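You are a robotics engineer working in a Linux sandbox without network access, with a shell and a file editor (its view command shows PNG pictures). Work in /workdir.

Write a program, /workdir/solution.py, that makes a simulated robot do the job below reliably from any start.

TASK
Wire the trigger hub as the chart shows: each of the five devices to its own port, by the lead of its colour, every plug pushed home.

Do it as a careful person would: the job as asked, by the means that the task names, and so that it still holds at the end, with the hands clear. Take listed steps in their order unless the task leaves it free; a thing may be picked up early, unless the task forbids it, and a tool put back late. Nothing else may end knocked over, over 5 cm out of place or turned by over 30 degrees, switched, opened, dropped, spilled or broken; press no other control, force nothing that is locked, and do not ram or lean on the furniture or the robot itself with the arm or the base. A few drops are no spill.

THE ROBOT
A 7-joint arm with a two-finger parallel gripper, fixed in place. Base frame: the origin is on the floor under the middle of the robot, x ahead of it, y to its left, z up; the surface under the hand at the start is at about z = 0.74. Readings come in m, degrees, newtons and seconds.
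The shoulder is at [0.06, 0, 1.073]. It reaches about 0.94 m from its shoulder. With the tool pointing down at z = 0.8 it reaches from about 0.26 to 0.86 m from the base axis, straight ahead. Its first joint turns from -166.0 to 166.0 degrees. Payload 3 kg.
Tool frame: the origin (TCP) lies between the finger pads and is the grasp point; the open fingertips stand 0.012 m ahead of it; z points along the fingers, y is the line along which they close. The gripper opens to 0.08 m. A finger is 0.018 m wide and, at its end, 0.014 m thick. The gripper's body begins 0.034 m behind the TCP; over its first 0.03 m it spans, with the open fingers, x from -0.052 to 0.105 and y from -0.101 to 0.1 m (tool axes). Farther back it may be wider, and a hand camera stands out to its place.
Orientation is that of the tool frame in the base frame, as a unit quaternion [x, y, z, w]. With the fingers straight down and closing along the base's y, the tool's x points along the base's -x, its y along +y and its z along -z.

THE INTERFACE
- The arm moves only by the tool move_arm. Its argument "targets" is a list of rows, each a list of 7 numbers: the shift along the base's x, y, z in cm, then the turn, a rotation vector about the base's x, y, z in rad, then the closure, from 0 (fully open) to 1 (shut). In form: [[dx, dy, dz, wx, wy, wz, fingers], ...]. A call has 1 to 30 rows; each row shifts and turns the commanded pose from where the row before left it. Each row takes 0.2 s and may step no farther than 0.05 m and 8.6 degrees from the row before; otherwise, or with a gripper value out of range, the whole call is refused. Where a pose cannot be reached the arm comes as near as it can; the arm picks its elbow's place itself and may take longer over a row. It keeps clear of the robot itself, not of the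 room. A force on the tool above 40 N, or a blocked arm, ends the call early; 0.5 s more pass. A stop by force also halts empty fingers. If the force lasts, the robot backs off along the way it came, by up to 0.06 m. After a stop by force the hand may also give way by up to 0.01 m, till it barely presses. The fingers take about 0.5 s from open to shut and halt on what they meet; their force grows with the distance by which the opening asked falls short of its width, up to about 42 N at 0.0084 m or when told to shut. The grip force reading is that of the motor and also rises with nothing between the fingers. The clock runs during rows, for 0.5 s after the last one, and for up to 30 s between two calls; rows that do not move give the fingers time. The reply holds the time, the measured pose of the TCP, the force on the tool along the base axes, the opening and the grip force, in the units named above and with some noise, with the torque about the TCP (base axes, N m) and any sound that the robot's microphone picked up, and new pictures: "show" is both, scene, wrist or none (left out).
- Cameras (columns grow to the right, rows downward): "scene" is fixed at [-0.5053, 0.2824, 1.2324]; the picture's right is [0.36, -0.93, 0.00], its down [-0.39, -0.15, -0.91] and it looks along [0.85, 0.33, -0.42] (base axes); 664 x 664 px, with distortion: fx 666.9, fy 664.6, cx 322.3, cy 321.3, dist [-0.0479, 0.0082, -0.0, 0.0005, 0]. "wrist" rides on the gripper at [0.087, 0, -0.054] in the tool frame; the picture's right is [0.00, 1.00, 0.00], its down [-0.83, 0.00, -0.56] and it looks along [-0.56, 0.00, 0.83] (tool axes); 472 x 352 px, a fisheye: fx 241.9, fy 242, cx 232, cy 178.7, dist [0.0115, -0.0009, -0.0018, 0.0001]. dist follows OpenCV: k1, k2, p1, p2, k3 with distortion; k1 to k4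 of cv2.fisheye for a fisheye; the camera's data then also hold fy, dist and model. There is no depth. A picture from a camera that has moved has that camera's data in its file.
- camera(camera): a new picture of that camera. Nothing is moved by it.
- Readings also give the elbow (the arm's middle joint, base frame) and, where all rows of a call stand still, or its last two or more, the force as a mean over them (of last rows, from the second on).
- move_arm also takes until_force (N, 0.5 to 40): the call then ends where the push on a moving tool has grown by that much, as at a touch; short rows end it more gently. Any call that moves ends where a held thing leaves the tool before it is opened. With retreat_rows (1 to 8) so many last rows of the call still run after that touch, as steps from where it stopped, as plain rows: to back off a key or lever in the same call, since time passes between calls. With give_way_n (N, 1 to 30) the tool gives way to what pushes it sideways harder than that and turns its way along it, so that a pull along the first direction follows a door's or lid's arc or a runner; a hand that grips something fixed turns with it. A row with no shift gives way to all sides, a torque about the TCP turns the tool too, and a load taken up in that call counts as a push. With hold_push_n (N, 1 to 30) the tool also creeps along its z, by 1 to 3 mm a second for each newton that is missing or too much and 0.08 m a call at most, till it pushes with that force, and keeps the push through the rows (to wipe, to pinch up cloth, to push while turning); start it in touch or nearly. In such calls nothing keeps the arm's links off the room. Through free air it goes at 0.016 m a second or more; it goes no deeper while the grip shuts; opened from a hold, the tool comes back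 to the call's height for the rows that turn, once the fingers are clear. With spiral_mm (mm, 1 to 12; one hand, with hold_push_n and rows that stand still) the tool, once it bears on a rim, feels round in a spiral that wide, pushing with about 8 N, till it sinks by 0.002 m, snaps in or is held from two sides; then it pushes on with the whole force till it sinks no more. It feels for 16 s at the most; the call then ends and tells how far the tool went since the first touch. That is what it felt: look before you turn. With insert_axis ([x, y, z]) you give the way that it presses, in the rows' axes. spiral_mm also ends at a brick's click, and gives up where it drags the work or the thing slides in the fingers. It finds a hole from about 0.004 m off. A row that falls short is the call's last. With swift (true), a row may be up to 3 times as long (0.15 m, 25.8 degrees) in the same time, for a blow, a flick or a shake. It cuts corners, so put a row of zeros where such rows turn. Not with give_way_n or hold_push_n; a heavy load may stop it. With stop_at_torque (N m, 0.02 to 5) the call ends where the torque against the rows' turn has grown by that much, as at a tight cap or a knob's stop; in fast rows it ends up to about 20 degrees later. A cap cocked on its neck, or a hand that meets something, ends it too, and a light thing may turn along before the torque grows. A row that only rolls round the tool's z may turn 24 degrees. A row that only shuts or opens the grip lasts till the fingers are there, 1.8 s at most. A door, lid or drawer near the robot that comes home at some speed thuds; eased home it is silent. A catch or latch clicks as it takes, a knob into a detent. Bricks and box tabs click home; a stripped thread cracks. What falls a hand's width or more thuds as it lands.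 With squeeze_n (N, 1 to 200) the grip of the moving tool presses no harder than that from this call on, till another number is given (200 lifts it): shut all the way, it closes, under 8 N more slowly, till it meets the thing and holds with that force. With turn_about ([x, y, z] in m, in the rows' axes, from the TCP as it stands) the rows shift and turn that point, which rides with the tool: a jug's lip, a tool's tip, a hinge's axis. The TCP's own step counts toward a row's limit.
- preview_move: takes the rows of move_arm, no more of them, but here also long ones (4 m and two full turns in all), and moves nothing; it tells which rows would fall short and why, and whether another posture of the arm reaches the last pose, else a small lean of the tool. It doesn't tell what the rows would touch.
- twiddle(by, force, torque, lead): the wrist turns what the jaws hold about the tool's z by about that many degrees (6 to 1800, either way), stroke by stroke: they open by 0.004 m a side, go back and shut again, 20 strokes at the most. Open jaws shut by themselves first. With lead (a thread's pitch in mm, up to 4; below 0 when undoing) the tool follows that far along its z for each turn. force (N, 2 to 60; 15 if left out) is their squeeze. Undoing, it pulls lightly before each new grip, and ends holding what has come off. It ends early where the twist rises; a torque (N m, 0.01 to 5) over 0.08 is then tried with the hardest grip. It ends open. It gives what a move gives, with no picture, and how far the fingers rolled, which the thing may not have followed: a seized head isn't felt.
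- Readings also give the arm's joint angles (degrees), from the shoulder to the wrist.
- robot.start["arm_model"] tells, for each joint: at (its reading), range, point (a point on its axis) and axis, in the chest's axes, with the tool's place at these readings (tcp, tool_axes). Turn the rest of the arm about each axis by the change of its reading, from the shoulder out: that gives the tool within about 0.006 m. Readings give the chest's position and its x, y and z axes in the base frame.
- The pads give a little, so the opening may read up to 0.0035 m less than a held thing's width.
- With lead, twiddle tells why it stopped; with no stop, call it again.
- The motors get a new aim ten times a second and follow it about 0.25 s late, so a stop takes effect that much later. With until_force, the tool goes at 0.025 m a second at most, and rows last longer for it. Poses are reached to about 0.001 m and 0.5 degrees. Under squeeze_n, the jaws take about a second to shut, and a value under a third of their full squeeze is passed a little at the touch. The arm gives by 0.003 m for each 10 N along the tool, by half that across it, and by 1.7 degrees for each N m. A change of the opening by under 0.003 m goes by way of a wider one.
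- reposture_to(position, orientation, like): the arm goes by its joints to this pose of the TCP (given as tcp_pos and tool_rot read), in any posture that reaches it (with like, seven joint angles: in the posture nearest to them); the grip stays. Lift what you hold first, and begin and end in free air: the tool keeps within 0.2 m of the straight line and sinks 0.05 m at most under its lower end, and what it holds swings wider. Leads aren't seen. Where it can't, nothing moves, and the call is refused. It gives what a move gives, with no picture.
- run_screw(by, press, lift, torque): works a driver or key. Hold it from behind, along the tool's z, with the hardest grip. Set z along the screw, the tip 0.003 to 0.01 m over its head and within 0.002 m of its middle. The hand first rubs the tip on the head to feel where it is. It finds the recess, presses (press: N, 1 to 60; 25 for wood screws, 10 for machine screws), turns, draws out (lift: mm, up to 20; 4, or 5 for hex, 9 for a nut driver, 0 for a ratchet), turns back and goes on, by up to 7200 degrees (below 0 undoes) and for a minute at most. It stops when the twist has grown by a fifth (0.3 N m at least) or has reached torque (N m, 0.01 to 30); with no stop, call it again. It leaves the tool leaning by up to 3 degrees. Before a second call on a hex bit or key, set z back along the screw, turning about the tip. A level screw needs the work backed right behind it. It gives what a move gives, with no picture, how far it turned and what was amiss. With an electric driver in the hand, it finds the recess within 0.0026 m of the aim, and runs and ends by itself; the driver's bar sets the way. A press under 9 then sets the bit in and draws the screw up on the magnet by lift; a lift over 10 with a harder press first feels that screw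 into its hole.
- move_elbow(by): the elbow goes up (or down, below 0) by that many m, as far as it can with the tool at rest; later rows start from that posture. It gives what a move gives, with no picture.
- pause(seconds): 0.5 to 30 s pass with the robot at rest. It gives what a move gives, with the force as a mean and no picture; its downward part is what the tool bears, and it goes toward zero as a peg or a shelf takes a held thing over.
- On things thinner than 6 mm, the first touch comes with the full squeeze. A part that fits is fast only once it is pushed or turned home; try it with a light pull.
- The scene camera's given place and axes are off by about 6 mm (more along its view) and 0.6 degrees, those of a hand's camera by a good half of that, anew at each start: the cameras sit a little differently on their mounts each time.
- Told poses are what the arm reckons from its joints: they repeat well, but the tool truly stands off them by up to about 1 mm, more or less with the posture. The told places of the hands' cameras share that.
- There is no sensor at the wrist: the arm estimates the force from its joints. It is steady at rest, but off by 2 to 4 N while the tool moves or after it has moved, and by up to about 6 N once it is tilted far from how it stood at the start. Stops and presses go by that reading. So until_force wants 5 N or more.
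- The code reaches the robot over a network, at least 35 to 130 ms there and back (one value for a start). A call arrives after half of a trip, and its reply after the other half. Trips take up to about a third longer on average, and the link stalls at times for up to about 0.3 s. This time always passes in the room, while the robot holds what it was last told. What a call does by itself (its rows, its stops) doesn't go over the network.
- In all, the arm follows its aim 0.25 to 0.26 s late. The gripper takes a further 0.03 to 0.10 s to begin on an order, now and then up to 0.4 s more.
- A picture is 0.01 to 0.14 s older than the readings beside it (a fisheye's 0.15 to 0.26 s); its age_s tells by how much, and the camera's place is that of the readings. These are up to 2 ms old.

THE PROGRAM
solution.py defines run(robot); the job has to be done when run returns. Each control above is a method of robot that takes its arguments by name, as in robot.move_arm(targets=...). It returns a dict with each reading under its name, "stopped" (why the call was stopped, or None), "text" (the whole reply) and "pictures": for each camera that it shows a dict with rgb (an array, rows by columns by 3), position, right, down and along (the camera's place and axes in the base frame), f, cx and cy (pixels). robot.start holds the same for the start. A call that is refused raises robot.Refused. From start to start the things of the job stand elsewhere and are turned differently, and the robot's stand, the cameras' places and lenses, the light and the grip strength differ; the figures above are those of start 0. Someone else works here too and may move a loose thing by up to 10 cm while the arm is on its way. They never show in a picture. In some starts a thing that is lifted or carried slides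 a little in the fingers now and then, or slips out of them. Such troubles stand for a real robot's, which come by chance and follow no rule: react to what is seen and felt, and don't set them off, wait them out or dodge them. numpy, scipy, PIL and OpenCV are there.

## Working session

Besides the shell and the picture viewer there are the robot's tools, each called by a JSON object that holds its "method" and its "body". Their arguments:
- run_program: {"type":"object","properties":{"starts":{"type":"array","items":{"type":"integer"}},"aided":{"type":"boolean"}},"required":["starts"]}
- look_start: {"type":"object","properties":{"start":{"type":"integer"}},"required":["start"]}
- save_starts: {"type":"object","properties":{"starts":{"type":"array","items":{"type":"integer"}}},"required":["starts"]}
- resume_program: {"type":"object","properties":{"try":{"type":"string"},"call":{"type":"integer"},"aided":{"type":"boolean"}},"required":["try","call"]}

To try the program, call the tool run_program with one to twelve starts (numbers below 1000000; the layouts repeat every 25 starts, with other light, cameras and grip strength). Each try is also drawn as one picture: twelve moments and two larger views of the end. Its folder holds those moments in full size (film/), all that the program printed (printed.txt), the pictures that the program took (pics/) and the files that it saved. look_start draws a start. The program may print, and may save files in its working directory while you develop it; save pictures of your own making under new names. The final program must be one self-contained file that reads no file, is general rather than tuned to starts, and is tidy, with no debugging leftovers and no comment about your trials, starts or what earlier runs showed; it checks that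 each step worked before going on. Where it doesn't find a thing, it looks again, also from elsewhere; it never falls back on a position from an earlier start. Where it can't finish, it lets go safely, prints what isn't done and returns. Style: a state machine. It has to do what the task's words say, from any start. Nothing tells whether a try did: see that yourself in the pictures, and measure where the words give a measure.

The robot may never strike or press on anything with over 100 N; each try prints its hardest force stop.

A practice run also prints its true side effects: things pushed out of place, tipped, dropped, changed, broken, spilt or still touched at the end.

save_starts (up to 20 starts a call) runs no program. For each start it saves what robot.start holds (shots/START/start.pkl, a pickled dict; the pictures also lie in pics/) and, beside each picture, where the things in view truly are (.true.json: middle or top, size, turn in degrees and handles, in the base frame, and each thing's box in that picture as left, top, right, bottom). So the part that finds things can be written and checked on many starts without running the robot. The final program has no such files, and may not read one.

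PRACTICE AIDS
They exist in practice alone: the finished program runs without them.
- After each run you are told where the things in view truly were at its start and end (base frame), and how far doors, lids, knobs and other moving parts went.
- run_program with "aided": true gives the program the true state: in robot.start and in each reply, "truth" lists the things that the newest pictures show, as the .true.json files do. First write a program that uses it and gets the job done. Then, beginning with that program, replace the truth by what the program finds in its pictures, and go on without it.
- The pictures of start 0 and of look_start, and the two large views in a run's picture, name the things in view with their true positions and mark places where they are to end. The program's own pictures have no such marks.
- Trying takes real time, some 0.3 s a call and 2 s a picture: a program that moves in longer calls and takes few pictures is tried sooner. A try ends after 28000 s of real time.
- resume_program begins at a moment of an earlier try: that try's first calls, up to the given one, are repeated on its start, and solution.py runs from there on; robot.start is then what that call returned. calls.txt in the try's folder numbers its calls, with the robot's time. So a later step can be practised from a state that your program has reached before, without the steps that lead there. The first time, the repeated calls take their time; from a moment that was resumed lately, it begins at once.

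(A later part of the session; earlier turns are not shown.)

```bash
cd /workdir/dev && cat p5_job.py
```

```text
# ----------------------------------------------------------- the state machine
CARRY_HEIGHT = 0.062                # of the TCP, with a plug on its way to a port
SIGHTING_GAP = 0.095                # this far from its port a held plug, tipped down, shows against the table
HARDEST_PUSH = 25                   # on a plug, in newtons
MAX_ATTEMPTS = 3                    # pushes of a plug before it is laid down and taken anew
MAX_EFFORT = 24                     # moves spent on one lead before it is given up
MAX_SETBACKS = 60
MAX_STEPS = 900


class Job:
    """Each state is a method that returns the next state, or None at the end."""

    def __init__(self, robot):
        self.arm = Arm(robot)
        self.row = None
        self.ports = []
        self.layout = None
        self.plugs = {}                             # colour -> its loose plugs at the last look
        self.lanes = {}                             # colour -> the distance of its lane from the row
        self.effort = collections.Counter()
        self.tried = []                             # moves made so far
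        self.move = None                            # the move under way
        self.port = None                            # the port being wired
        self.held = None                            # the held plug: its middle in the tool's axes, and its pitch
        self.home = None                            # where the held thing was picked up
        self.attempts = 0                           # at pushing the held plug in
        self.surveyed = False
        self.setbacks = 0

    def run(self):
        state = self.find_row
        for _ in range(MAX_STEPS):
            try:
                state = state()
            except (Setback, ValueError, self.arm.robot.Refused) as trouble:
                print(f"{state.__name__}: {trouble}")
                self.setbacks += 1
                state = self.recover if self.setbacks < MAX_SETBACKS else None
            if state is None:
                break
        self.finish()

    # ---- helpers
    def facing(self, s, d, height, lean, turn=0):
        """A pose that faces the row; the angles are in degrees."""
        return Pose(self.row.at(s, d, height), self.row.yaw + np.radians(turn), np.radians(lean))

    def view_from(self, pose, opening=MAX_OPENING):
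        self.arm.travel(pose, opening)
        return self.arm.look()

    def ports_of(self, colour):
        return sorted((port for port in self.ports if port.colour == colour), key=lambda port: self.row.s(port.place))

    def open_ports(self, colour):
        return [port for port in self.ports_of(colour) if not port.wired]

    def sight_ports(self, view):
        for port in self.ports:
            pixel = fit_plate(view, port.colour, port.place, self.row.yaw)
            if pixel is not None:
                port.sightings.append((view, pixel))

    def calibrate(self):
        yaw, self.arm.mount = adjust(self.ports, self.row.yaw, self.arm.mount)
        self.row = Row(self.ports[2].place, yaw)

    def search_views(self):
        """The pictures at hand, then new ones all round the front of the robot."""
        yield View(self.arm.robot.start["pictures"]["scene"])
        yield self.arm.look()
        for azimuth in sorted(np.radians([90, 45, 0, -45, -90]), key=lambda a: abs(a - bearing(self.arm.place))):
            self.arm.swing_to(Pose(at_height(0.45 * heading(azimuth), 0.26), azimuth, 0.0))
            yield self.arm.look()

    def best(self, moves):
        """The cheapest move; one like an earlier one on the same spot counts as dearer."""
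        def cost(move):
            return move.cost + sum(1.5 for old in self.tried if old.kind == move.kind
                                   and np.linalg.norm(old.pose.place - move.pose.place) < 0.012)
        return min(moves, key=cost, default=None)

    def close_up(self, move, pose, opening):
        """Look at the spot of a move from a pose near it; returns the plug as it lies now, and the picture."""
        plug, view = move.plug, self.view_from(pose, opening)
        self.layout = Layout(self.row, self.layout.views + [view])
        found = plug.fitted([view], LYING)
        if found.match > 0.6 and np.linalg.norm(found.place - plug.place) < 0.012:
            return found, view
        cord = self.layout.cord(plug)
        near = cord[np.linalg.norm(cord - move.pose.place, axis=1) < 0.04]
        if move.offset < 0.05 or self.layout.sample(self.layout.mask(plug.colour), near).sum() < 3:
            raise Setback(f"the {plug.colour} lead is not where it was")
        return plug, view

    def lower_to(self, pose):
        """Come down to a pose at the table, the last of the way gently; tells by how much something stops it."""
        self.arm.settle(pose._replace(place=pose.place + 0.013 * UP), 0.0006)
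        self.arm.shift(pose.place - self.arm.place, 0.002, until_force=10)
        return self.arm.place[2] - pose.place[2]

    def shut_on(self, width, pose):
        """Grip a thing, hard only once the fingers feel it and nothing else; tells whether it stands on edge."""
        self.arm.grip(0.0, LIGHT_SQUEEZE)
        self.home, felt = pose, self.arm.width
        if not min(width, PLUG_HEIGHT) - 0.0035 < felt < width + 0.001:
            raise Setback(f"the fingers shut to {felt * 1000:.0f} mm on a thing of {width * 1000:.0f} mm")
        self.arm.grip(0.0)
        return felt < width - 0.0035

    def carry(self, pose, height):
        """Carry the held thing at this height to above a pose, turning it only where the hand has room."""
        start = self.arm.pose._replace(place=at_height(self.arm.place, height))
        end = pose._replace(place=at_height(pose.place, height))
        outward = [p._replace(place=p.place - max(ROOM - self.row.d(p.place), 0) * heading(self.row.yaw))
                   for p in (start, end)]
        self.arm.follow([start, *outward, end], 0.025)

    def set_down(self, pose):
        self.carry(pose, 0.055)
        self.arm.follow([pose._replace(place=pose.place + 0.014 * UP)], 0.02)
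        self.arm.shift(pose.place - self.arm.place, 0.003, until_force=8)
        self.let_go()

    def put_back(self, pose):
        """Lay the held thing down where it was taken, or failing that where the hand is."""
        if self.row.d(self.arm.place) < 0.06:
            self.arm.shift(-0.025 * heading(self.row.yaw), 0.005)
        try:
            self.set_down(pose)
        except Setback:
            self.arm.shift((pose.place[2] - self.arm.place[2]) * UP, 0.003, until_force=8)
            self.let_go()

    def let_go(self):
        self.arm.grip(min(self.arm.width + PLAY, MAX_OPENING))
        self.home = self.held = None

    def free_hand(self):
        """Lay down or let go of what the hand holds, and back off."""
        arm, home = self.arm, self.home
        self.home = None
        if home is not None and arm.width > 0.001 and arm.place[2] > home.place[2] + 0.005:
            self.put_back(home._replace(place=home.place + 0.001 * UP))
        elif arm.opening == 0.0:
            self.let_go()
        arm.shift(-0.04 * arm.axes[:, 2], 0.02)

    # ---- finding the ports
    def find_row(self):
        """Find the hub, and look at it from in front."""
        for view in self.search_views():
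            hub = find_hub(view)
            if hub is not None:
                self.row = Row(*hub[:2])
                self.arm.swing_to(self.facing(0, 0.19, 0.24, -10))
                view = self.arm.look()
                hub = find_hub(view)
            if hub is not None:
                self.row = Row(*hub[:2])
                self.ports = [Port(colour, True, self.row.at((index - 2) * PORT_PITCH, 0, PORT_HEIGHT))
                              for index, colour in enumerate(hub[2])]
                self.sight_ports(view)
                return self.find_devices
        print("The hub was not found.")
        return None

    def find_devices(self):
        """Measure the hub from several sides, then look along the row for the devices."""
        for pose in [(0, 0.11, 0.14, -22), (0.035, 0.11, 0.08, 8, -40), (-0.035, 0.11, 0.08, 8, 40)]:
            self.arm.follow([self.facing(*pose)])
            self.sight_ports(self.arm.look())
        self.calibrate()
        views, places = [], {}
        for s in (0.23, -0.24, -0.36, -0.15, 0.15, 0.36):
            views.append(self.view_from(self.facing(s, 0.13, 0.14, 12)))
            places = {colour: find_device(views, colour, self.ports[2].place, self.row.yaw) for colour in COLOURS}
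            if len(views) > 1 and all(place is not None for place in places.values()):
                break
        devices = [Port(colour, False, place) for colour, place in places.items() if place is not None]
        self.ports += devices
        for view in views:
            self.sight_ports(view)
        return self.measure_ports

    def measure_ports(self):
        """Look at each port from where the hand will stand when it wires that port."""
        ports = sorted(self.ports, key=lambda port: self.row.s(port.place))
        self.arm.travel(self.facing(self.row.s(ports[0].place), 0.08, 0.08, 25), MAX_OPENING)
        for port in ports:
            for aside, d in ((0, 0.055), (0.01, 0.075), (-0.01, 0.1)):
                self.arm.follow([self.facing(self.row.s(port.place) + aside, d, 0.055, 25)])
                seen = len(port.sightings)
                self.sight_ports(self.arm.look())
                if len(port.sightings) > seen:
                    break
        self.calibrate()
        self.surveyed = True
        return self.look

    # ---- deciding
    def look(self):
        """Map the leads from above, with more views where a plug is missing."""
        side = 0.18 if self.row.s(self.arm.place) > 0 else -0.18
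        views = []
        for s, d, height in [(side, 0.205, 0.25), (-side, 0.205, 0.25), (0, 0.13, 0.2), (0.33, 0.24, 0.2),
                             (-0.33, 0.24, 0.2)]:
            views.append(self.view_from(self.facing(s, d, height, -17), 0.0))
            if self.arm.width > 0.0015:
                self.home = self.facing(s, d, 0.025, 0)
                raise Setback("a lead is caught in the fingers")
            if len(views) > 1:
                self.layout = Layout(self.row, views)
                self.find_plugs()
                if all(len(self.plugs[colour]) >= len(self.open_ports(colour)) for colour in self.pending()):
                    break
        self.arm.straighten()
        doubtful = [port for port in self.ports if self.is_doubtful(port)]
        if doubtful:
            self.inspect(doubtful)
            self.find_plugs()
        return self.choose

    def is_doubtful(self, port):
        """Whether a port was worked on since it was last seen, or the loose plugs do not agree with its state."""
        plugs = self.plugs[port.colour]
        at_odds = len(plugs) != len(self.open_ports(port.colour)) or any(self.layout.may_sit_in(p, port) for p in plugs)
        return not port.checked or (at_odds and self.effort[port.colour] < MAX_EFFORT)

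    def find_plugs(self):
        self.plugs = {colour: self.layout.plugs(colour, [port for port in self.ports_of(colour) if port.wired])
                      for colour in COLOURS}

    def pending(self):
        return [colour for colour in COLOURS
                if len(self.ports_of(colour)) == 2 and self.open_ports(colour) and self.effort[colour] < MAX_EFFORT]

    def depth(self, colour):
        return np.mean([self.row.d(plug.place) for plug in self.plugs[colour]])

    def choose(self):
        """Finish a lead that is begun; else lay out the waiting leads; else begin the one nearest the row."""
        for port in self.ports:
            if port.wired and not port.done and self.effort[port.colour] < MAX_EFFORT:
                self.port = port
                self.effort[port.colour] += 1
                return self.regrip
        pending = [colour for colour in self.pending() if self.plugs[colour]]
        if not pending:
            return self.verify
        begun = [colour for colour in pending if len(self.open_ports(colour)) == 1]
        self.move = None if begun else self.parking_move()
        if self.move is None and not begun and self.waiting():
            return self.assign_lane
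        if self.move is None:
            colour = min(begun or pending, key=self.depth)
            self.port, plugs = self.open_ports(colour)[0], self.plugs[colour]
            self.move = self.wiring_move(max(plugs, key=lambda plug: plug.match) if begun else plugs[0])
        else:
            colour = self.move.plug.colour
        self.effort[colour] += 1
        if self.move is None:
            return self.look
        self.tried.append(self.move)
        return {"sweep": self.sweep, "wire": self.pick}.get(self.move.kind, self.relay)

    def waiting(self):
        """The loose leads that have no lane yet, from the robot toward the row."""
        colours = [colour for colour in self.pending() if len(self.plugs[colour]) == 2 and colour not in self.lanes]
        return sorted(colours, key=self.depth, reverse=True)

    def assign_lane(self):
        """Give the next lane to the outermost lead that lies under no other, so that no two get hooked together."""
        waiting = self.waiting()
        colour = next((colour for colour in waiting if not self.lies_under_another(colour)), waiting[0])
        self.lanes[colour] = LANES[len(self.lanes)]
        return self.choose

    def lies_under_another(self, colour):
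        for other in [other for other in self.pending() if other != colour and other not in self.lanes]:
            for place in self.layout.meetings(colour, other):
                pose = self.facing(self.row.s(place), np.clip(self.row.d(place), 0.07, 0.3), 0.08, 0)
                if Layout(self.row, [self.view_from(pose, 0.0)]).is_cut(colour, other, place):
                    return True
        return False

    def parking_move(self):
        """The next move that brings a lead into its lane, if one is not there."""
        for colour in self.lanes:
            if colour in self.pending() and len(self.plugs[colour]) == 2 and self.effort[colour] < 8:
                newest = colour == list(self.lanes)[-1] and not any(port.wired for port in self.ports)
                move = self.best(self.lane_moves(colour, 0.015 if newest else max(self.lanes[colour] - 0.2, 0.04)))
                if move is not None:
                    return move
        return None

    def lane_moves(self, colour, tolerance):
        """Moves for the plugs of a lead that lie nearer to the row than its lane."""
        row, lane, plugs = self.row, self.lanes[colour], self.plugs[colour]
        first_port = row.s(self.ports_of(colour)[0].place)
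        left = np.clip(first_port + np.sqrt((LEAD_SPAN - 0.02) ** 2 - lane ** 2), 0.08, 0.31)
        moves = []
        for plug, other, side, s in zip(plugs, plugs[::-1], (-1, 1), (left - LEAD_SPAN, left)):
            if row.d(plug.place) > lane - tolerance and (tolerance > 0.02 or row.d(plug.place) < lane + 0.025):
                continue
            if abs(row.d(other.place) - lane) < 0.025:
                s = np.clip(row.s(other.place) + side * (LEAD_SPAN + 0.015), -0.4, 0.36)
            trailing = side * (s - row.s(plug.place)) < 0
            options = carry_moves(self.layout, plug, row.at(s, lane), row.yaw + side * np.pi / 2)
            options += sweep_moves(self.layout, plug)
            moves += [move._replace(cost=move.cost + 0.4 * trailing) for move in options]
        return moves

    def wiring_move(self, plug):
        """Take the plug for its port if the hand has room there; else first bring it to where it has."""
        pose = wiring_grip(self.layout, plug, *grip_for(self.port, self.row.yaw), margin=0.0015)
        moves = [] if pose is None else [Move(-2.0, "wire", plug, 0.0, pose, None)]
        wired = [port.place for port in self.ports_of(plug.colour) if port.wired]
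        anchors = wired + [other.place for other in self.plugs[plug.colour] if other is not plug] + [self.port.place]
        moves += carry_moves(self.layout, plug, *clear_spot(self.layout, plug, anchors[0], bool(wired)))
        return self.best(moves + sweep_moves(self.layout, plug))

    # ---- laying out
    def sweep(self):
        """Push a lead out from the row with the shut fingers."""
        arm, move = self.arm, self.move
        s = self.row.s(move.pose.place)
        plug, _ = self.close_up(move, self.facing(s, max(self.row.d(move.pose.place), 0.06), 0.085, 15), 0.0)
        move = min(sweep_moves(self.layout, plug), key=lambda m: abs(m.offset - move.offset), default=None)
        if move is None:
            raise Setback("there is no room for the fingers behind the lead")
        down = tool_axes(self.row.yaw, LEAN)[:, 2]
        arm.follow([move.pose._replace(place=move.pose.place - 0.06 * down)])
        arm.settle(move.pose._replace(place=move.pose.place - 0.016 * down), 0.0006)
        arm.shift(move.pose.place - arm.place, 0.002, until_force=8)
        if arm.place[2] > move.pose.place[2] + 0.003:
            raise Setback("the fingers came down on something")
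        arm.shift(at_height(move.goal.place, arm.height) - arm.place, 0.005, until_force=15)
        arm.shift(0.006 * heading(self.row.yaw) + 0.005 * UP, 0.008)
        return self.look

    def relay(self):
        """Take a lead by its plug or its cord, and lay it down elsewhere."""
        move = self.move
        width = CORD if move.kind == "cord" else plug_width(move.plug.colour)
        opening = width + PLAY + 0.004 * (move.kind == "cord")
        plug, _ = self.close_up(move, move.pose._replace(place=at_height(move.pose.place, 0.07)), opening)
        flip = np.pi * (abs(wrap(move.pose.yaw - move.plug.yaw)) > np.pi / 2)
        goal_yaw = move.goal.yaw - flip
        options = carry_moves(self.layout, plug, move.goal.place + move.offset * heading(goal_yaw), goal_yaw)
        move = min([m for m in options if m.kind == move.kind and abs(wrap(m.pose.yaw - move.pose.yaw)) < 0.6],
                   key=lambda m: m.cost + 30 * abs(m.offset - move.offset), default=None)
        if move is None:
            raise Setback("there is no room for the fingers beside the lead")
        if self.lower_to(move.pose) > 0.002:
            raise Setback("the fingers came down on something")
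        on_edge = self.shut_on(width, move.pose)
        self.set_down(move.goal)
        return self.topple if on_edge else self.look

    def topple(self):
        """Push over the flat plug that stands on its narrow side between the open fingers."""
        arm = self.arm
        arm.follow([Pose(at_height(arm.place, touch_height(0) + 0.0145), arm.pose.yaw, 0.0)], 0.01)
        sideways = leftward(arm.pose.yaw)
        arm.shift(0.02 * sideways * np.copysign(1, sideways @ heading(self.row.yaw)), 0.004)
        return self.look

    # ---- wiring
    def pick(self):
        """Take a plug, straight and level, in the grip in which it goes into its port."""
        arm, plug, grip = self.arm, self.move.plug, grip_for(self.port, self.row.yaw)
        width = plug_width(plug.colour)
        plug, above = self.close_up(self.move, Pose(at_height(plug.place, 0.07), plug.yaw, 0.0), width + PLAY)
        pose = wiring_grip(self.layout, plug, *grip)
        if pose is None:
            raise Setback("there is no room for the fingers beside the plug")
        arm.follow([pose._replace(place=at_height(pose.place, 0.045))])
        plug = plug.fitted([above, arm.look()], RESTING)
        if plug.match < 0.6 or plug.place[2] > TABLE_Z + PLUG_HEIGHT / 2 + 0.003:
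            raise Setback("the plug does not lie flat on the table")
        pose = wiring_grip(self.layout, plug, *grip) or pose
        if self.lower_to(pose) > 0.0015:
            raise Setback("the fingers came down on something")
        on_edge = self.shut_on(width, pose)
        if on_edge:
            self.let_go()
            return self.topple
        self.take(Plug(plug.colour, at_height(plug.place, PLUG_HEIGHT / 2), plug.yaw), centred=True)
        self.attempts = 0
        self.carry(self.tip_pose(SIGHTING_GAP)._replace(lean=0.0), CARRY_HEIGHT)
        return self.aim

    def take(self, plug, centred=False):
        """Note how a plug sits in the fingers."""
        middle = self.arm.axes.T @ (plug.place - self.arm.place)
        self.held = middle * [1, not centred, 1], plug.pitch - self.arm.pose.lean

    def held_plug(self):
        (middle, pitch), pose = self.held, self.arm.pose
        return Plug(self.port.colour, pose.place + self.arm.axes @ middle, pose.yaw, pose.lean + pitch)

    def tip_pose(self, gap, height=None):
        """The pose that holds the plug level in line with its port, the tip `gap` short of the port's face."""
        middle, pitch = self.held
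        goal = self.port.place - (gap + TIP[self.port.colour] + BODY / 2) * heading(self.row.yaw)
        place = goal - tool_axes(self.row.yaw, -pitch) @ middle
        return Pose(place if height is None else at_height(place, height), self.row.yaw, -pitch)

    def gap(self):
        """How far the held plug's body is from the port's face."""
        return self.row.d(self.held_plug().tip) - self.row.d(self.port.place) + TIP[self.port.colour]

    def check_grip(self):
        if self.arm.width < PLUG_HEIGHT - 0.0035:
            raise Setback("the plug has left the fingers")

    def aim(self):
        """See how the plug sits in the fingers now, and set its tip before the port."""
        arm = self.arm
        arm.follow([self.tip_pose(SIGHTING_GAP, CARRY_HEIGHT)._replace(lean=0.0)])
        view, expected = arm.look(), self.held_plug()
        self.check_grip()
        plug, slid = (expected.fitted([view], slack) for slack in (HELD, SLID))
        if plug.match < 0.65 or not -0.11 < slid.pitch - expected.pitch < 0.05:
            plug = slid
        if plug.match < 0.6 or not LEAN - 0.06 < arm.pose.lean - plug.pitch < LEAN + 0.2:
            raise Setback("the plug has slid in the fingers")
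        self.take(plug)
        arm.follow([self.tip_pose(gap, CARRY_HEIGHT - 0.004) for gap in (0.06, 0.02)] + [self.tip_pose(0.005)], 0.02)
        arm.settle(self.tip_pose(0.005), 0.0003)
        return self.insert

    def insert(self):
        """Push the plug in till it is heard to snap home; if it does not, draw it out and aim again."""
        arm, way = self.arm, heading(self.row.yaw)
        arm.snapped = False
        self.attempts += 1
        arm.shift((self.gap() + 0.007) * way, 0.0012, until_force=18)
        self.check_grip()
        if not arm.snapped and self.gap() > TIP[self.port.colour] - 0.005:      # on the rim: feel for the socket
            arm.send([arm.row()] * 5, hold_push_n=20, spiral_mm=4, insert_axis=way.tolist())
            self.check_grip()
        if not arm.snapped:
            push = -np.dot(arm.reading["force"], way)
            arm.shift(0.008 * way, 0.001, until_force=float(np.clip(HARDEST_PUSH - push, 5, HARDEST_PUSH)))
        if arm.snapped:
            return self.release
        arm.shift(-0.02 * way, 0.003)
        if self.attempts == MAX_ATTEMPTS:
            raise Setback(f"the plug did not go into {self.port}")
        arm.follow([self.tip_pose(SIGHTING_GAP, CARRY_HEIGHT)], 0.015)
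        return self.aim

    def release(self):
        """Let go of the plug that has snapped home, and back off."""
        arm, port = self.arm, self.port
        port.wired, port.snapped, port.checked = True, True, False
        arm.shift(-0.002 * heading(self.row.yaw), 0.002)
        self.let_go()
        arm.shift(-0.045 * arm.axes[:, 2], 0.02)
        return self.look

    def regrip(self):
        """Take hold of a plug that sits in its port but is not known to be home."""
        arm, port, (back, lean) = self.arm, self.port, GRIPS[-1]
        plug = Plug(port.colour, port.place - (port.gap + BODY / 2) * heading(self.row.yaw), self.row.yaw)
        pose = Pose(plug.place + (BODY / 2 - back) * heading(plug.yaw) + 0.008 * UP, plug.yaw, lean + 0.05)
        port.checked = False
        arm.travel(pose._replace(place=pose.place - 0.04 * tool_axes(pose.yaw, pose.lean)[:, 2]),
                   plug_width(port.colour) + PLAY)
        if self.lower_to(pose) > 0.003:
            raise Setback("the fingers came down on something")
        self.shut_on(plug_width(port.colour), None)
        self.take(plug)
        self.home = pose._replace(place=self.row.at(self.row.s(port.place), ROOM + 0.03, touch_height(pose.lean)))
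        self.attempts = 0
        port.wired = port.snapped = False
        return self.insert

    # ---- checking
    def inspect(self, ports):
        """Look along the row to see whether each of these ports holds its plug, and how far that stands out."""
        for port in sorted(ports, key=lambda port: self.row.s(port.place)):
            s = self.row.s(port.place)
            for short in (0.03, -0.02) if port.wired else (0.03,):
                poses = [self.facing(s - side * short, 0.04, HOVER, 25, side * 90) for side in (1, -1)]
                pose = min(poses, key=lambda pose: (not in_reach(pose), abs(wrist_turn(pose.place, pose.yaw))))
                port.wired, port.gap = seating(self.view_from(pose, 0.0), port, self.row.yaw)
                port.checked = True
                if port.wired:
                    break
            port.snapped &= port.wired

    def verify(self):
        """Look at every port once more; the job ends when nothing is left that can be done."""
        self.inspect(self.ports)
        loose = any(port.wired and not port.done and self.effort[port.colour] < MAX_EFFORT for port in self.ports)
        self.effort.update(self.pending())
        return self.look if self.pending() or loose else None

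    def recover(self):
        """After a setback, get clear and look anew."""
        if not self.ports:
            return self.find_row
        self.free_hand()
        self.arm.withdraw(self.facing(0, 0.205, 0.25, -17))
        return self.look if self.surveyed else self.find_row

    def finish(self):
        """Leave the hand empty and clear, and tell what is not done."""
        try:
            if self.ports:
                self.free_hand()
                self.arm.travel(self.facing(0, 0.2, 0.25, 0), MAX_OPENING)
        except (Setback, self.arm.robot.Refused) as trouble:
            print(f"finish: {trouble}")
        undone = [colour for colour in COLOURS if sum(port.done for port in self.ports_of(colour)) < 2]
        print("Not wired at both ends: " + ", ".join(undone) if undone else "All five devices are wired to the hub.")


def run(robot):
    Job(robot).run()
```

```bash
cd /workdir/dev && cat p1_view.py && cat dbg_short.py && cat build.sh && ls /workdir /workdir/runs 2>/dev/null | head -80
```

```text
"""Wire the trigger hub: each device to the hub's port of its colour, by the lead of that colour.

The hand camera finds and measures the ten ports and maps the leads. The leads are first laid out side by side, so
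that none lies across another, and then wired one by one, beginning with the one nearest the ports. A plug counts as
home once it was heard to snap in and has been seen to sit flush. `Job` is the state machine:

    find_row > find_devices > measure_ports > look > choose
    choose > assign_lane, sweep or relay (> topple) > look          laying out
    choose > pick > aim > insert > release > look                   wiring
    choose > regrip > insert                                        a plug that is not home
    choose > verify > look, or the end
    any setback > recover > look
"""
import collections
import itertools

import cv2
import numpy as np
from scipy import ndimage
from scipy.optimize import least_squares
from scipy.spatial.transform import Rotation
from scipy.special import expit

# ------------------------------------------------------------------ the things
TABLE_Z = 0.74
PORT_HEIGHT = 0.0315                # a socket's middle over the table
PORT_PITCH = 0.042                  # between the hub's ports
PLATE = (0.030, 0.026)              # the coloured plate round a socket
HUES = {"red": 1, "yellow": 46, "green": 137, "blue": 221, "purple": 267}
COLOURS = list(HUES)
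SOCKET = {"red": (0.0066, 0.0066), "yellow": (0.0046, 0.0046), "green": (0.0066, 0.0066),
          "blue": (0.0130, 0.0088), "purple": (0.0130, 0.0054)}
FLAT = ("blue", "purple")           # box-shaped plugs; the others are round
UP = np.array([0.0, 0.0, 1.0])


def heading(angle):
    return np.array([np.cos(angle), np.sin(angle), 0.0])


def leftward(angle):
    return np.array([-np.sin(angle), np.cos(angle), 0.0])


def wrap(angle):
    return (angle + np.pi) % (2 * np.pi) - np.pi


def box_corners(*spans):
    return np.array(list(itertools.product(*spans)), float)


def disc(radius):
    return cv2.getStructuringElement(cv2.MORPH_ELLIPSE, (2 * radius + 1, 2 * radius + 1))


# -------------------------------------------------------------------- pictures
class View:
    """A picture with its camera; `mount` corrects the camera's told pose."""

    def __init__(self, picture, mount=None, reading=None):
        u, _, vt = np.linalg.svd(np.array([picture[k] for k in ("right", "down", "along")], float))
        self.told_axes = u @ vt
        self.told_place = np.array(picture["position"], float)
        self.focal = np.array([picture["f"], picture.get("fy", picture["f"])], float)
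        self.centre = np.array([picture["cx"], picture["cy"]], float)
        self.dist = np.array(picture.get("dist", np.zeros(5)), float)
        self.fisheye = picture.get("model") == "fisheye"
        self.remount(np.zeros(6) if mount is None else mount)
        self._balance(np.asarray(picture["rgb"], np.float32))
        self.hand = np.zeros(self.label.shape, np.uint8)
        if reading is not None:
            self._mark_hand(reading)

    def remount(self, mount):
        self.axes = Rotation.from_rotvec(mount[3:]).as_matrix() @ self.told_axes
        self.place = self.told_place + mount[:3] @ self.told_axes

    def _balance(self, rgb):
        """Scale the picture so that the table is a neutral 1, and label its colours."""
        sample = rgb[::4, ::4].reshape(-1, 3)
        table = np.median(sample[sample.mean(1) >= np.median(sample.mean(1))], 0)
        self.rgb = rgb / np.maximum(table, 1).astype(np.float32)
        hue, saturation, value = cv2.split(cv2.cvtColor(cv2.GaussianBlur(self.rgb, (0, 0), 0.6), cv2.COLOR_RGB2HSV))
        self.chroma = saturation * value
        self.label = np.full(hue.shape, -1, np.int8)
        vivid = (saturation > 0.22) & (self.chroma > 0.085)
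        for index, colour in enumerate(COLOURS):
            strength = saturation * (vivid & (np.abs((hue - HUES[colour] + 180) % 360 - 180) < 19))
            self.label[strength > 0.5 * cv2.dilate(strength, disc(2))] = index

    def _mark_hand(self, reading):
        """Mark the pixels that the robot's own fingers and hand hide."""
        tcp, axes = np.array(reading["tcp_pos"]), Rotation.from_quat(reading["tool_rot"]).as_matrix()
        half = reading["grip_width"] / 2
        parts = [box_corners((-0.02, 0.02), (y, y + 0.05), (-0.042, -0.035)) for y in np.arange(-0.1, 0.1, 0.05)]
        for side in (1, -1):
            pad = box_corners((-0.009, 0.009), (half, half + 0.014), (-0.008, 0.012))
            root = box_corners((-0.011, 0.011), (half + 0.012, half + 0.028), (-0.036, -0.022))
            parts += [pad * [1, side, 1], np.vstack([pad[pad[:, 2] < 0], root]) * [1, side, 1]]
        for part in parts:
            outline = cv2.convexHull(np.rint(self.project(tcp + part @ axes.T)).astype(np.int32))
            cv2.fillConvexPoly(self.hand, outline, 1)

    def mask(self, colour):
        return self.label == COLOURS.index(colour)

    def edge_distance(self, colour):
        """Each pixel's distance from the edge of the colour, below 0 inside it."""
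        mask = self.mask(colour).astype(np.uint8)
        inner, outer = (cv2.distanceTransform(m, cv2.DIST_L2, 5) for m in (mask, 1 - mask))
        return cv2.GaussianBlur(np.where(mask, 0.5 - inner, np.minimum(outer, 50) - 0.5), (0, 0), 0.7)

    def project(self, points):
        x, y, z = np.moveaxis((np.asarray(points, float) - self.place) @ self.axes.T, -1, 0)
        if self.fisheye:
            radius = np.hypot(x, y) + 1e-12
            angle = np.arctan2(radius, z)
            scale = angle * self._radial(angle ** 2) / radius
        else:
            z = np.maximum(z, 1e-3)
            scale = self._radial((x * x + y * y) / z ** 2) / z
        return np.stack([x * scale, y * scale], -1) * self.focal + self.centre

    def _radial(self, square):
        k = self.dist[:4] if self.fisheye else self.dist[:2]
        return 1 + square * np.polyval(k[::-1], square)

    def rays(self, pixels):
        flat = (np.asarray(pixels, float) - self.centre) / self.focal
        bent = np.linalg.norm(flat, axis=-1, keepdims=True) + 1e-12
        true = bent
        for _ in range(5):
            true = bent / self._radial(true ** 2)
        angle = true if self.fisheye else np.arctan(true)
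        return np.concatenate([flat / bent * np.sin(angle), np.cos(angle)], -1) @ self.axes

    def on_plane(self, pixels, point, normal):
        rays = self.rays(pixels)
        return self.place + rays * (((point - self.place) @ normal) / (rays @ normal))[..., None]

    def grain(self, points):
        """How much of the table a pixel covers at these points."""
        return np.sum((points - self.place) ** 2, -1) / (self.place[2] - TABLE_Z) / self.focal[0]

    def inside(self, pixels, margin=2):
        """Whether the pixels lie in the usable part of the picture."""
        height, width = self.label.shape
        x, y = np.moveaxis(pixels, -1, 0)
        good = (x > margin) & (y > margin) & (x < width - 1 - margin) & (y < height - 1 - margin)
        if self.fisheye:
            good &= np.hypot(x - width / 2, y - height / 2) < 0.52 * width - margin
        return good

    def sample(self, layer, points, outside=0):
        """What a layer of the picture holds where the points show."""
        pixels = self.project(points)
        seen = self.inside(pixels)
        x, y = np.moveaxis(np.where(seen[..., None], np.rint(pixels), 0).astype(int), -1, 0)
        return np.where(seen, layer[y, x], outside)


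# ----------------------------------------------------------------------- ports
def plate_points(centre, yaw, across, upward):
    """Points of a port's face; `yaw` is the way in which a plug goes in."""
    across, upward = np.meshgrid(across, upward)
    return centre[..., None, :] + across.reshape(-1, 1) * leftward(yaw) + upward.reshape(-1, 1) * UP


def plate_score(view, colour, centre, yaw):
    """Near 1 where the colour fills a plate at this place, with a dark housing round it."""
    strength = view.chroma * view.mask(colour)
    within = plate_points(centre, yaw, np.linspace(-0.012, 0.012, 4), [-0.01, -0.007, 0.007, 0.01])
    inner = view.sample(strength, within)
    beside = plate_points(centre, yaw, [-0.0195, 0.0195], [-0.008, 0, 0.008])
    outer = np.concatenate([beside, plate_points(centre, yaw, [-0.01, 0, 0.01], [-0.019, 0.019])], -2)
    contrast = 1 - view.sample(strength, outer).mean(-1) / (inner.mean(-1) + 1e-6)
    dark = (view.sample(view.rgb.min(2), beside, 1) < 0.55).mean(-1)
    return (inner > 0.5 * inner.max(-1, keepdims=True)).mean(-1) * np.clip(1.5 * contrast, 0, 1) * (0.5 + 0.5 * dark)


def find_hub(view):
    """The hub as (middle port, yaw, colours from the right to the left), or None."""
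    level = np.array([0, 0, TABLE_Z + PORT_HEIGHT])
    spots = []
    for colour in COLOURS:
        _, _, stats, centres = cv2.connectedComponentsWithStats(view.mask(colour).astype(np.uint8))
        for pixel in centres[1:][stats[1:, cv2.CC_STAT_AREA] >= 12]:
            if view.rays(pixel)[2] < -0.05:
                spots.append((colour, view.on_plane(pixel, level, UP)))
    best, best_score = None, 0.5
    for (first_colour, first), (last_colour, last) in itertools.combinations(spots, 2):
        if first_colour == last_colour or abs(np.linalg.norm(last - first) / (4 * PORT_PITCH) - 1) > 0.15:
            continue
        yaw = np.arctan2(first[0] - last[0], last[1] - first[1])
        places = np.linspace(first, last, 5)
        if heading(yaw) @ (first - view.place) < 0:
            yaw, places = wrap(yaw + np.pi), places[::-1]
        scores = np.array([plate_score(view, c, places, yaw) for c in COLOURS]).T
        order = scores.argmax(1)
        if len(set(order)) == 5 and scores.max(1).mean() > best_score:
            best, best_score = (places[2], yaw, [COLOURS[i] for i in order]), scores.max(1).mean()
    return best


def fit_plate(view, colour, centre, yaw):
    """The pixel of a socket's middle, from a fit of plate and socket; None unless it is in clear view."""
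    corners = view.project(plate_points(centre, yaw, [-0.024, 0.024], [-0.022, 0.022]))
    rim = view.project(plate_points(centre, yaw, [-0.016, 0.016], [-0.014, 0.014]))
    if not view.inside(rim).all() or view.sample(view.hand, plate_points(
            centre, yaw, np.linspace(-0.017, 0.017, 5), np.linspace(-0.014, 0.014, 5))).any():
        return None
    low = np.maximum(corners.min(0), 0).astype(int)
    high = np.minimum(corners.max(0), np.array(view.label.shape[::-1]) - 1).astype(int)
    pixels = np.stack(np.meshgrid(np.arange(low[0], high[0] + 1), np.arange(low[1], high[1] + 1)), -1).reshape(-1, 2)
    face = np.array([leftward(yaw), UP])
    spots = (view.on_plane(pixels, centre, heading(yaw)) - centre) @ face.T
    rgb = view.rgb[pixels[:, 1], pixels[:, 0]]
    blur = 0.55 * np.array(PLATE) / [np.linalg.norm(rim[1] - rim[0]), np.linalg.norm(rim[2] - rim[0])]
    half_plate, half_socket = np.array(PLATE) / 2, np.array(SOCKET[colour]) / 2

    def misfit(shift, near):
        offset = np.abs(spots[near] - shift)
        plate = expit((half_plate - offset) / blur).prod(1)
        if colour in FLAT:
            socket, ring = (expit((half_socket + grow - offset) / blur).prod(1) for grow in (0, 0.0008))
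        else:
            radius = np.linalg.norm(offset, axis=1)
            socket, ring = (expit((half_socket[0] + grow - radius) / blur.mean()) for grow in (0, 0.0008))
        slope = spots[near] * 50 * plate[:, None]
        basis = np.column_stack([np.ones(len(plate)), plate, socket, ring, slope])
        return (basis @ np.linalg.lstsq(basis, rgb[near], rcond=None)[0] - rgb[near]).ravel()

    shift = np.zeros(2)
    for _ in range(2):
        near = (np.abs(spots - shift) < half_plate + [0.003, 0.0018]).all(1)
        if near.sum() < 100:
            return None
        fit = least_squares(misfit, shift, args=(near,), x_scale=0.001, max_nfev=12)
        shift = fit.x
    unexplained = np.mean(fit.fun ** 2) / rgb[near].var(0).mean()
    found = centre + shift @ face
    if unexplained > 0.35 or plate_score(view, colour, found, yaw) < 0.55:
        return None
    return view.project(found)


def find_device(views, colour, hub, yaw):
    """Where a plate of this colour stands in line with the hub, or None."""
    sideways = np.arange(0.125, 0.6, 0.002)
    along, depth = np.meshgrid(np.r_[-sideways, sideways], np.arange(-0.021, 0.022, 0.003))
    places = hub + along.reshape(-1, 1) * leftward(yaw) + depth.reshape(-1, 1) * heading(yaw)
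    scores = np.max([plate_score(view, colour, places, yaw) for view in views], 0) - 4 * np.abs(depth.ravel())
    best = places[scores.argmax()]
    close = (scores > scores.max() - 0.1) & (np.linalg.norm(places - best, axis=1) < 0.012)
    return places[close].mean(0) if scores.max() > 0.55 else None


class Port:
    def __init__(self, colour, on_hub, place):
        self.colour, self.on_hub, self.place = colour, on_hub, place
        self.sightings = []
        self.wired = False
        self.gap = 0.0                  # how far its plug is seen to stand out
        self.snapped = False            # its plug was heard to snap home
        self.checked = True             # it was seen since it was last worked on

    @property
    def done(self):
        return self.wired and self.snapped and self.checked and not self.gap

    def __str__(self):
        return f"the {self.colour} port of the {'hub' if self.on_hub else 'device'}"


def adjust(ports, yaw, mount):
    """Fit the ports' places and the hand camera's mount to all sightings; returns the row's yaw and the mount."""
    views = {id(view): view for port in ports for view, _ in port.sightings}
    hub = [port for port in ports if port.on_hub]
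    devices = [port for port in ports if not port.on_hub]
    steps = (np.arange(5) - 2)[:, None] * PORT_PITCH

    def places(x):
        return np.vstack([x[7:10] + steps * leftward(x[6]), x[10:].reshape(-1, 3)])

    def misfit(x):
        for view in views.values():
            view.remount(x[:6])
        seen = [view.project(place) - pixel for port, place in zip(hub + devices, places(x))
                for view, pixel in port.sightings]
        level = (places(x)[:, 2] - TABLE_Z - PORT_HEIGHT) / 0.0005
        in_line = (places(x)[5:] - x[7:10]) @ heading(x[6]) / 0.004
        return np.concatenate(seen + [level, in_line, x[:3] / 0.005, x[3:6] / 0.007, 20 * (x[7:] - guess[7:])])

    guess = np.concatenate([mount, [yaw], hub[2].place] + [port.place for port in devices])
    x = least_squares(misfit, guess, loss="soft_l1", f_scale=1.0, x_scale=0.001, max_nfev=30).x
    misfit(x)
    for port, place in zip(hub + devices, places(x)):
        port.place = place
    return x[6], x[:6]


# ======================= development hooks =======================
import functools
_J=None
def _t(): return _J.arm.reading['time_s']
MAX_SETBACKS=10; MAX_EFFORT=10
_N=[0]; _P=[]
def log(*a):
    with open('log.txt','a') as f: print('[%d|%.0f|p%d]'%(_N[0],_t(),len(_P)),*a,file=f)
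def sd(p): return '(%.3f,%.3f)'%(_J.row.s(p),_J.row.d(p))
def _truth(plug):
    T=[t for t in _J.arm.reading.get('truth',[]) if t['name']==plug.colour+' plug']
    if not T: return ''
    t=min(T,key=lambda t:np.linalg.norm(np.array(t['centre'])-plug.place))
    y=np.radians(t['yaw']+90)
    if abs(wrap(y-plug.yaw))>np.pi/2: y+=np.pi
    p=np.array(t['centre'])+(0.0195-TIP[plug.colour]/2-0.014)*heading(y)
    p[2]=np.mean(t['foot_top_z'])
    return 'err %s yaw %.0f pitch %.1f tilt %s ft %s'%(np.round(plug.axes.T@(plug.place-p)*1000,1),np.degrees(wrap(plug.yaw-y)),np.degrees(plug.pitch),t['tilt'],t['foot_top_z'])
_fit=Plug.fitted
def _fitted(self,views,slack,**k):
    r=_fit(self,views,slack,**k)
    if views[-1].place[2]<0.97 and slack is not SEATED:
        nm=[k for k in ('LYING','RESTING','HELD','SLID','SEATED') if globals()[k] is slack]
        log('   fit',nm,self.colour,'m=%.2f'%r.match,'d',np.round(self.axes.T@(r.place-self.place)*1000,1),'%.1f %.1f'%(np.degrees(r.yaw-self.yaw),np.degrees(r.pitch-self.pitch)),_truth(r), '| prior',_truth(self) if nm==['HELD'] else '')
    if slack is HELD or (slack is SEATED):
        import pickle
        pickle.dump(dict(kind='HELD' if slack is HELD else 'SEATED',reading={k:v for k,v in _J.arm.reading.items()},mount=_J.arm.mount,plug=(self.colour,self.place,self.yaw,self.pitch),yaw=_J.row.yaw,ports=[(p.colour,p.place) for p in _J.ports]),open('fit_%04d.pkl'%_N[0],'wb'))
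    return r
Plug.fitted=_fitted
_seat=seating
def seating(view,port,yaw):
    home=Plug(port.colour, port.place - BODY / 2 * heading(yaw), yaw); f=_fit(home,[view],SEATED,up_to=0.016)
    log('   seat m=%.2f'%f.match,np.round(home.axes.T@(f.place-home.place)*1000,1))
    return _seat(view,port,yaw)
_str=Arm.straighten
def _straighten(self):
    q=self.reading['joint angles']; t=_t(); p=self.place; _str(self)
    if _t()>t: log('   straighten',q,'->',self.reading['joint angles'],'%.1fs'%(_t()-t),np.round(self.place-p,3))
Arm.straighten=_straighten
_send=Arm.send
_STD=('time_s','tcp_pos','tool_rot','force','wrist_torque','grip_width','gripper_force','joint angles','elbow','chest position','chest axes',"joints allow a turn about the tool's z of",'stops so far')
def _sendlog(self,rows,**o):
    r=_send(self,rows,**o); _N[0]+=(len(rows)+29)//30
    if 'show' in o:
        _P.append(_N[0]); q=self.reading['joint angles']
        if abs(q[1]*np.sin(np.radians(q[2])))>35: log('   STRAY',q)
    ex=[x[:220] for x in self.reading['text'].split('\n') if x.split(':')[0] not in _STD and x.strip() and 'picture' not in x and 'truth' not in x and not x.startswith('mean force')]
    if _J.row is not None and (ex or o.get('squeeze_n',200)<200 or 'until_force' in o or 'hold_push_n' in o or not r):
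        log('   send',{k:v for k,v in o.items() if k!='insert_axis'},sd(self.place),'h=%.4f'%(self.place[2]-TABLE_Z),'F',np.round(_J.row.axes@np.array(self.reading['force']),1),'w',self.width,ex)
    return r
Arm.send=_sendlog
PAL=np.array([[0,0,255],[0,200,255],[0,160,0],[255,80,0],[200,0,160],[230,230,230]],np.uint8)
def _map(J):
    im=PAL[J.layout.label].copy(); row=J.row
    px=lambda p:(int((row.s(p)-MAP_S[0])/CELL),int((row.d(p)-MAP_D[0])/CELL))
    for c in COLOURS:
        for p in J.plugs[c]: cv2.line(im,px(p.place),px(p.tip),(0,0,0),2)
    m=J.move
    if m is not None:
        cv2.circle(im,px(m.pose.place),14,(0,0,0),2)
        if m.goal is not None: cv2.arrowedLine(im,px(m.pose.place),px(m.goal.place),(90,90,90),2,tipLength=0.08)
    im=cv2.resize(np.ascontiguousarray(im[:,::-1]),None,fx=0.5,fy=0.5,interpolation=cv2.INTER_AREA)
    cv2.putText(im,'%d %s'%(_N[0],m.kind if m else ''),(3,222),0,0.5,(0,0,0),1)
    cv2.imwrite('map_%04d.png'%_N[0],im)
def _wrap(name):
    f=getattr(Job,name)
    @functools.wraps(f)
    def g(self,*a):
        try: r=f(self,*a)
        except Exception as e:
            log(name,'RAISED',repr(e)); raise
        if name=='choose':
            m=self.move; _map(self)
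            log('choose ->',r.__name__, r.__name__ in ('sweep','pick','relay') and (m.kind,m.plug.colour,'%.3f'%m.offset,sd(m.pose.place),'%.0f'%np.degrees(wrap(m.pose.yaw-self.row.yaw)),m.goal and sd(m.goal.place),'%.2f'%m.cost),'q',self.arm.reading['joint angles'])
        elif name=='measure_ports':
            log('mount',np.round(self.arm.mount[:3]*1000,1),np.round(np.degrees(self.arm.mount[3:]),2),self.row.origin,np.degrees(self.row.yaw),[(p.colour[0],sd(p.place),round(p.place[2],4),len(p.sightings)) for p in self.ports])
        elif name=='assign_lane': log('lanes',self.lanes)
        elif name=='lies_under_another': log('under',a[0],r)
        elif name=='insert': log('insert',str(self.port),'snap',self.arm.snapped,'gap %.1f'%(self.gap()*1000),'->',r.__name__)
        elif name=='inspect': log('inspect',[(str(p),p.wired,round(p.gap,4)) for p in a[0]])
        return r
    setattr(Job,name,g)
for _n in 'find_row find_devices measure_ports look choose sweep relay topple pick aim insert release regrip verify recover inspect assign_lane lies_under_another'.split():
    if hasattr(Job,_n): _wrap(_n)
def run(robot):
    global _J
    _pm=robot.preview_move
    _J=Job(robot); _J.run()
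    print('time',_t(),'effort',dict(_J.effort),'setbacks',_J.setbacks)
#!/bin/bash
cd /workdir/dev
cat p1_view.py p2_leads.py p3_arm.py p4_plan.py p5_job.py "$@" > ../solution.py
python3 -m pyflakes ../solution.py 2>/dev/null; python3 -c "import ast;ast.parse(open('../solution.py').read())"; wc -l ../solution.py
/workdir:
dev
pics
runs
shots
solution.py
start0
tmp

/workdir/runs:
002_start1
003_start1
004_start1
005_start1
006_start0
006_start1
006_start7
006_start8
007_start1
007_start7
008_start1
008_start3
008_start7
008_start8
009_start0
009_start1
010_start0
010_start1
010_start3
010_start8
011_start0
011_start1
011_start3
011_start8
012_start0
012_start1
012_start2
012_start4
012_start5
012_start6
012_start7
012_start9
013_start25
013_start35
013_start36
013_start4
013_start5
013_start9
014_start26
014_start27
014_start28
014_start31
014_start32
014_start33
014_start36
014_start54
016_start30
017_start11
017_start111
017_start161
017_start36
017_start53
017_start61
017_start79
020_start103
020_start186
020_start228
020_start236
020_start336
020_start354
020_start36
020_start53
020_start6
020_start61
020_start78
020_start79
021_start79
022_start186
022_start207
022_start253
```

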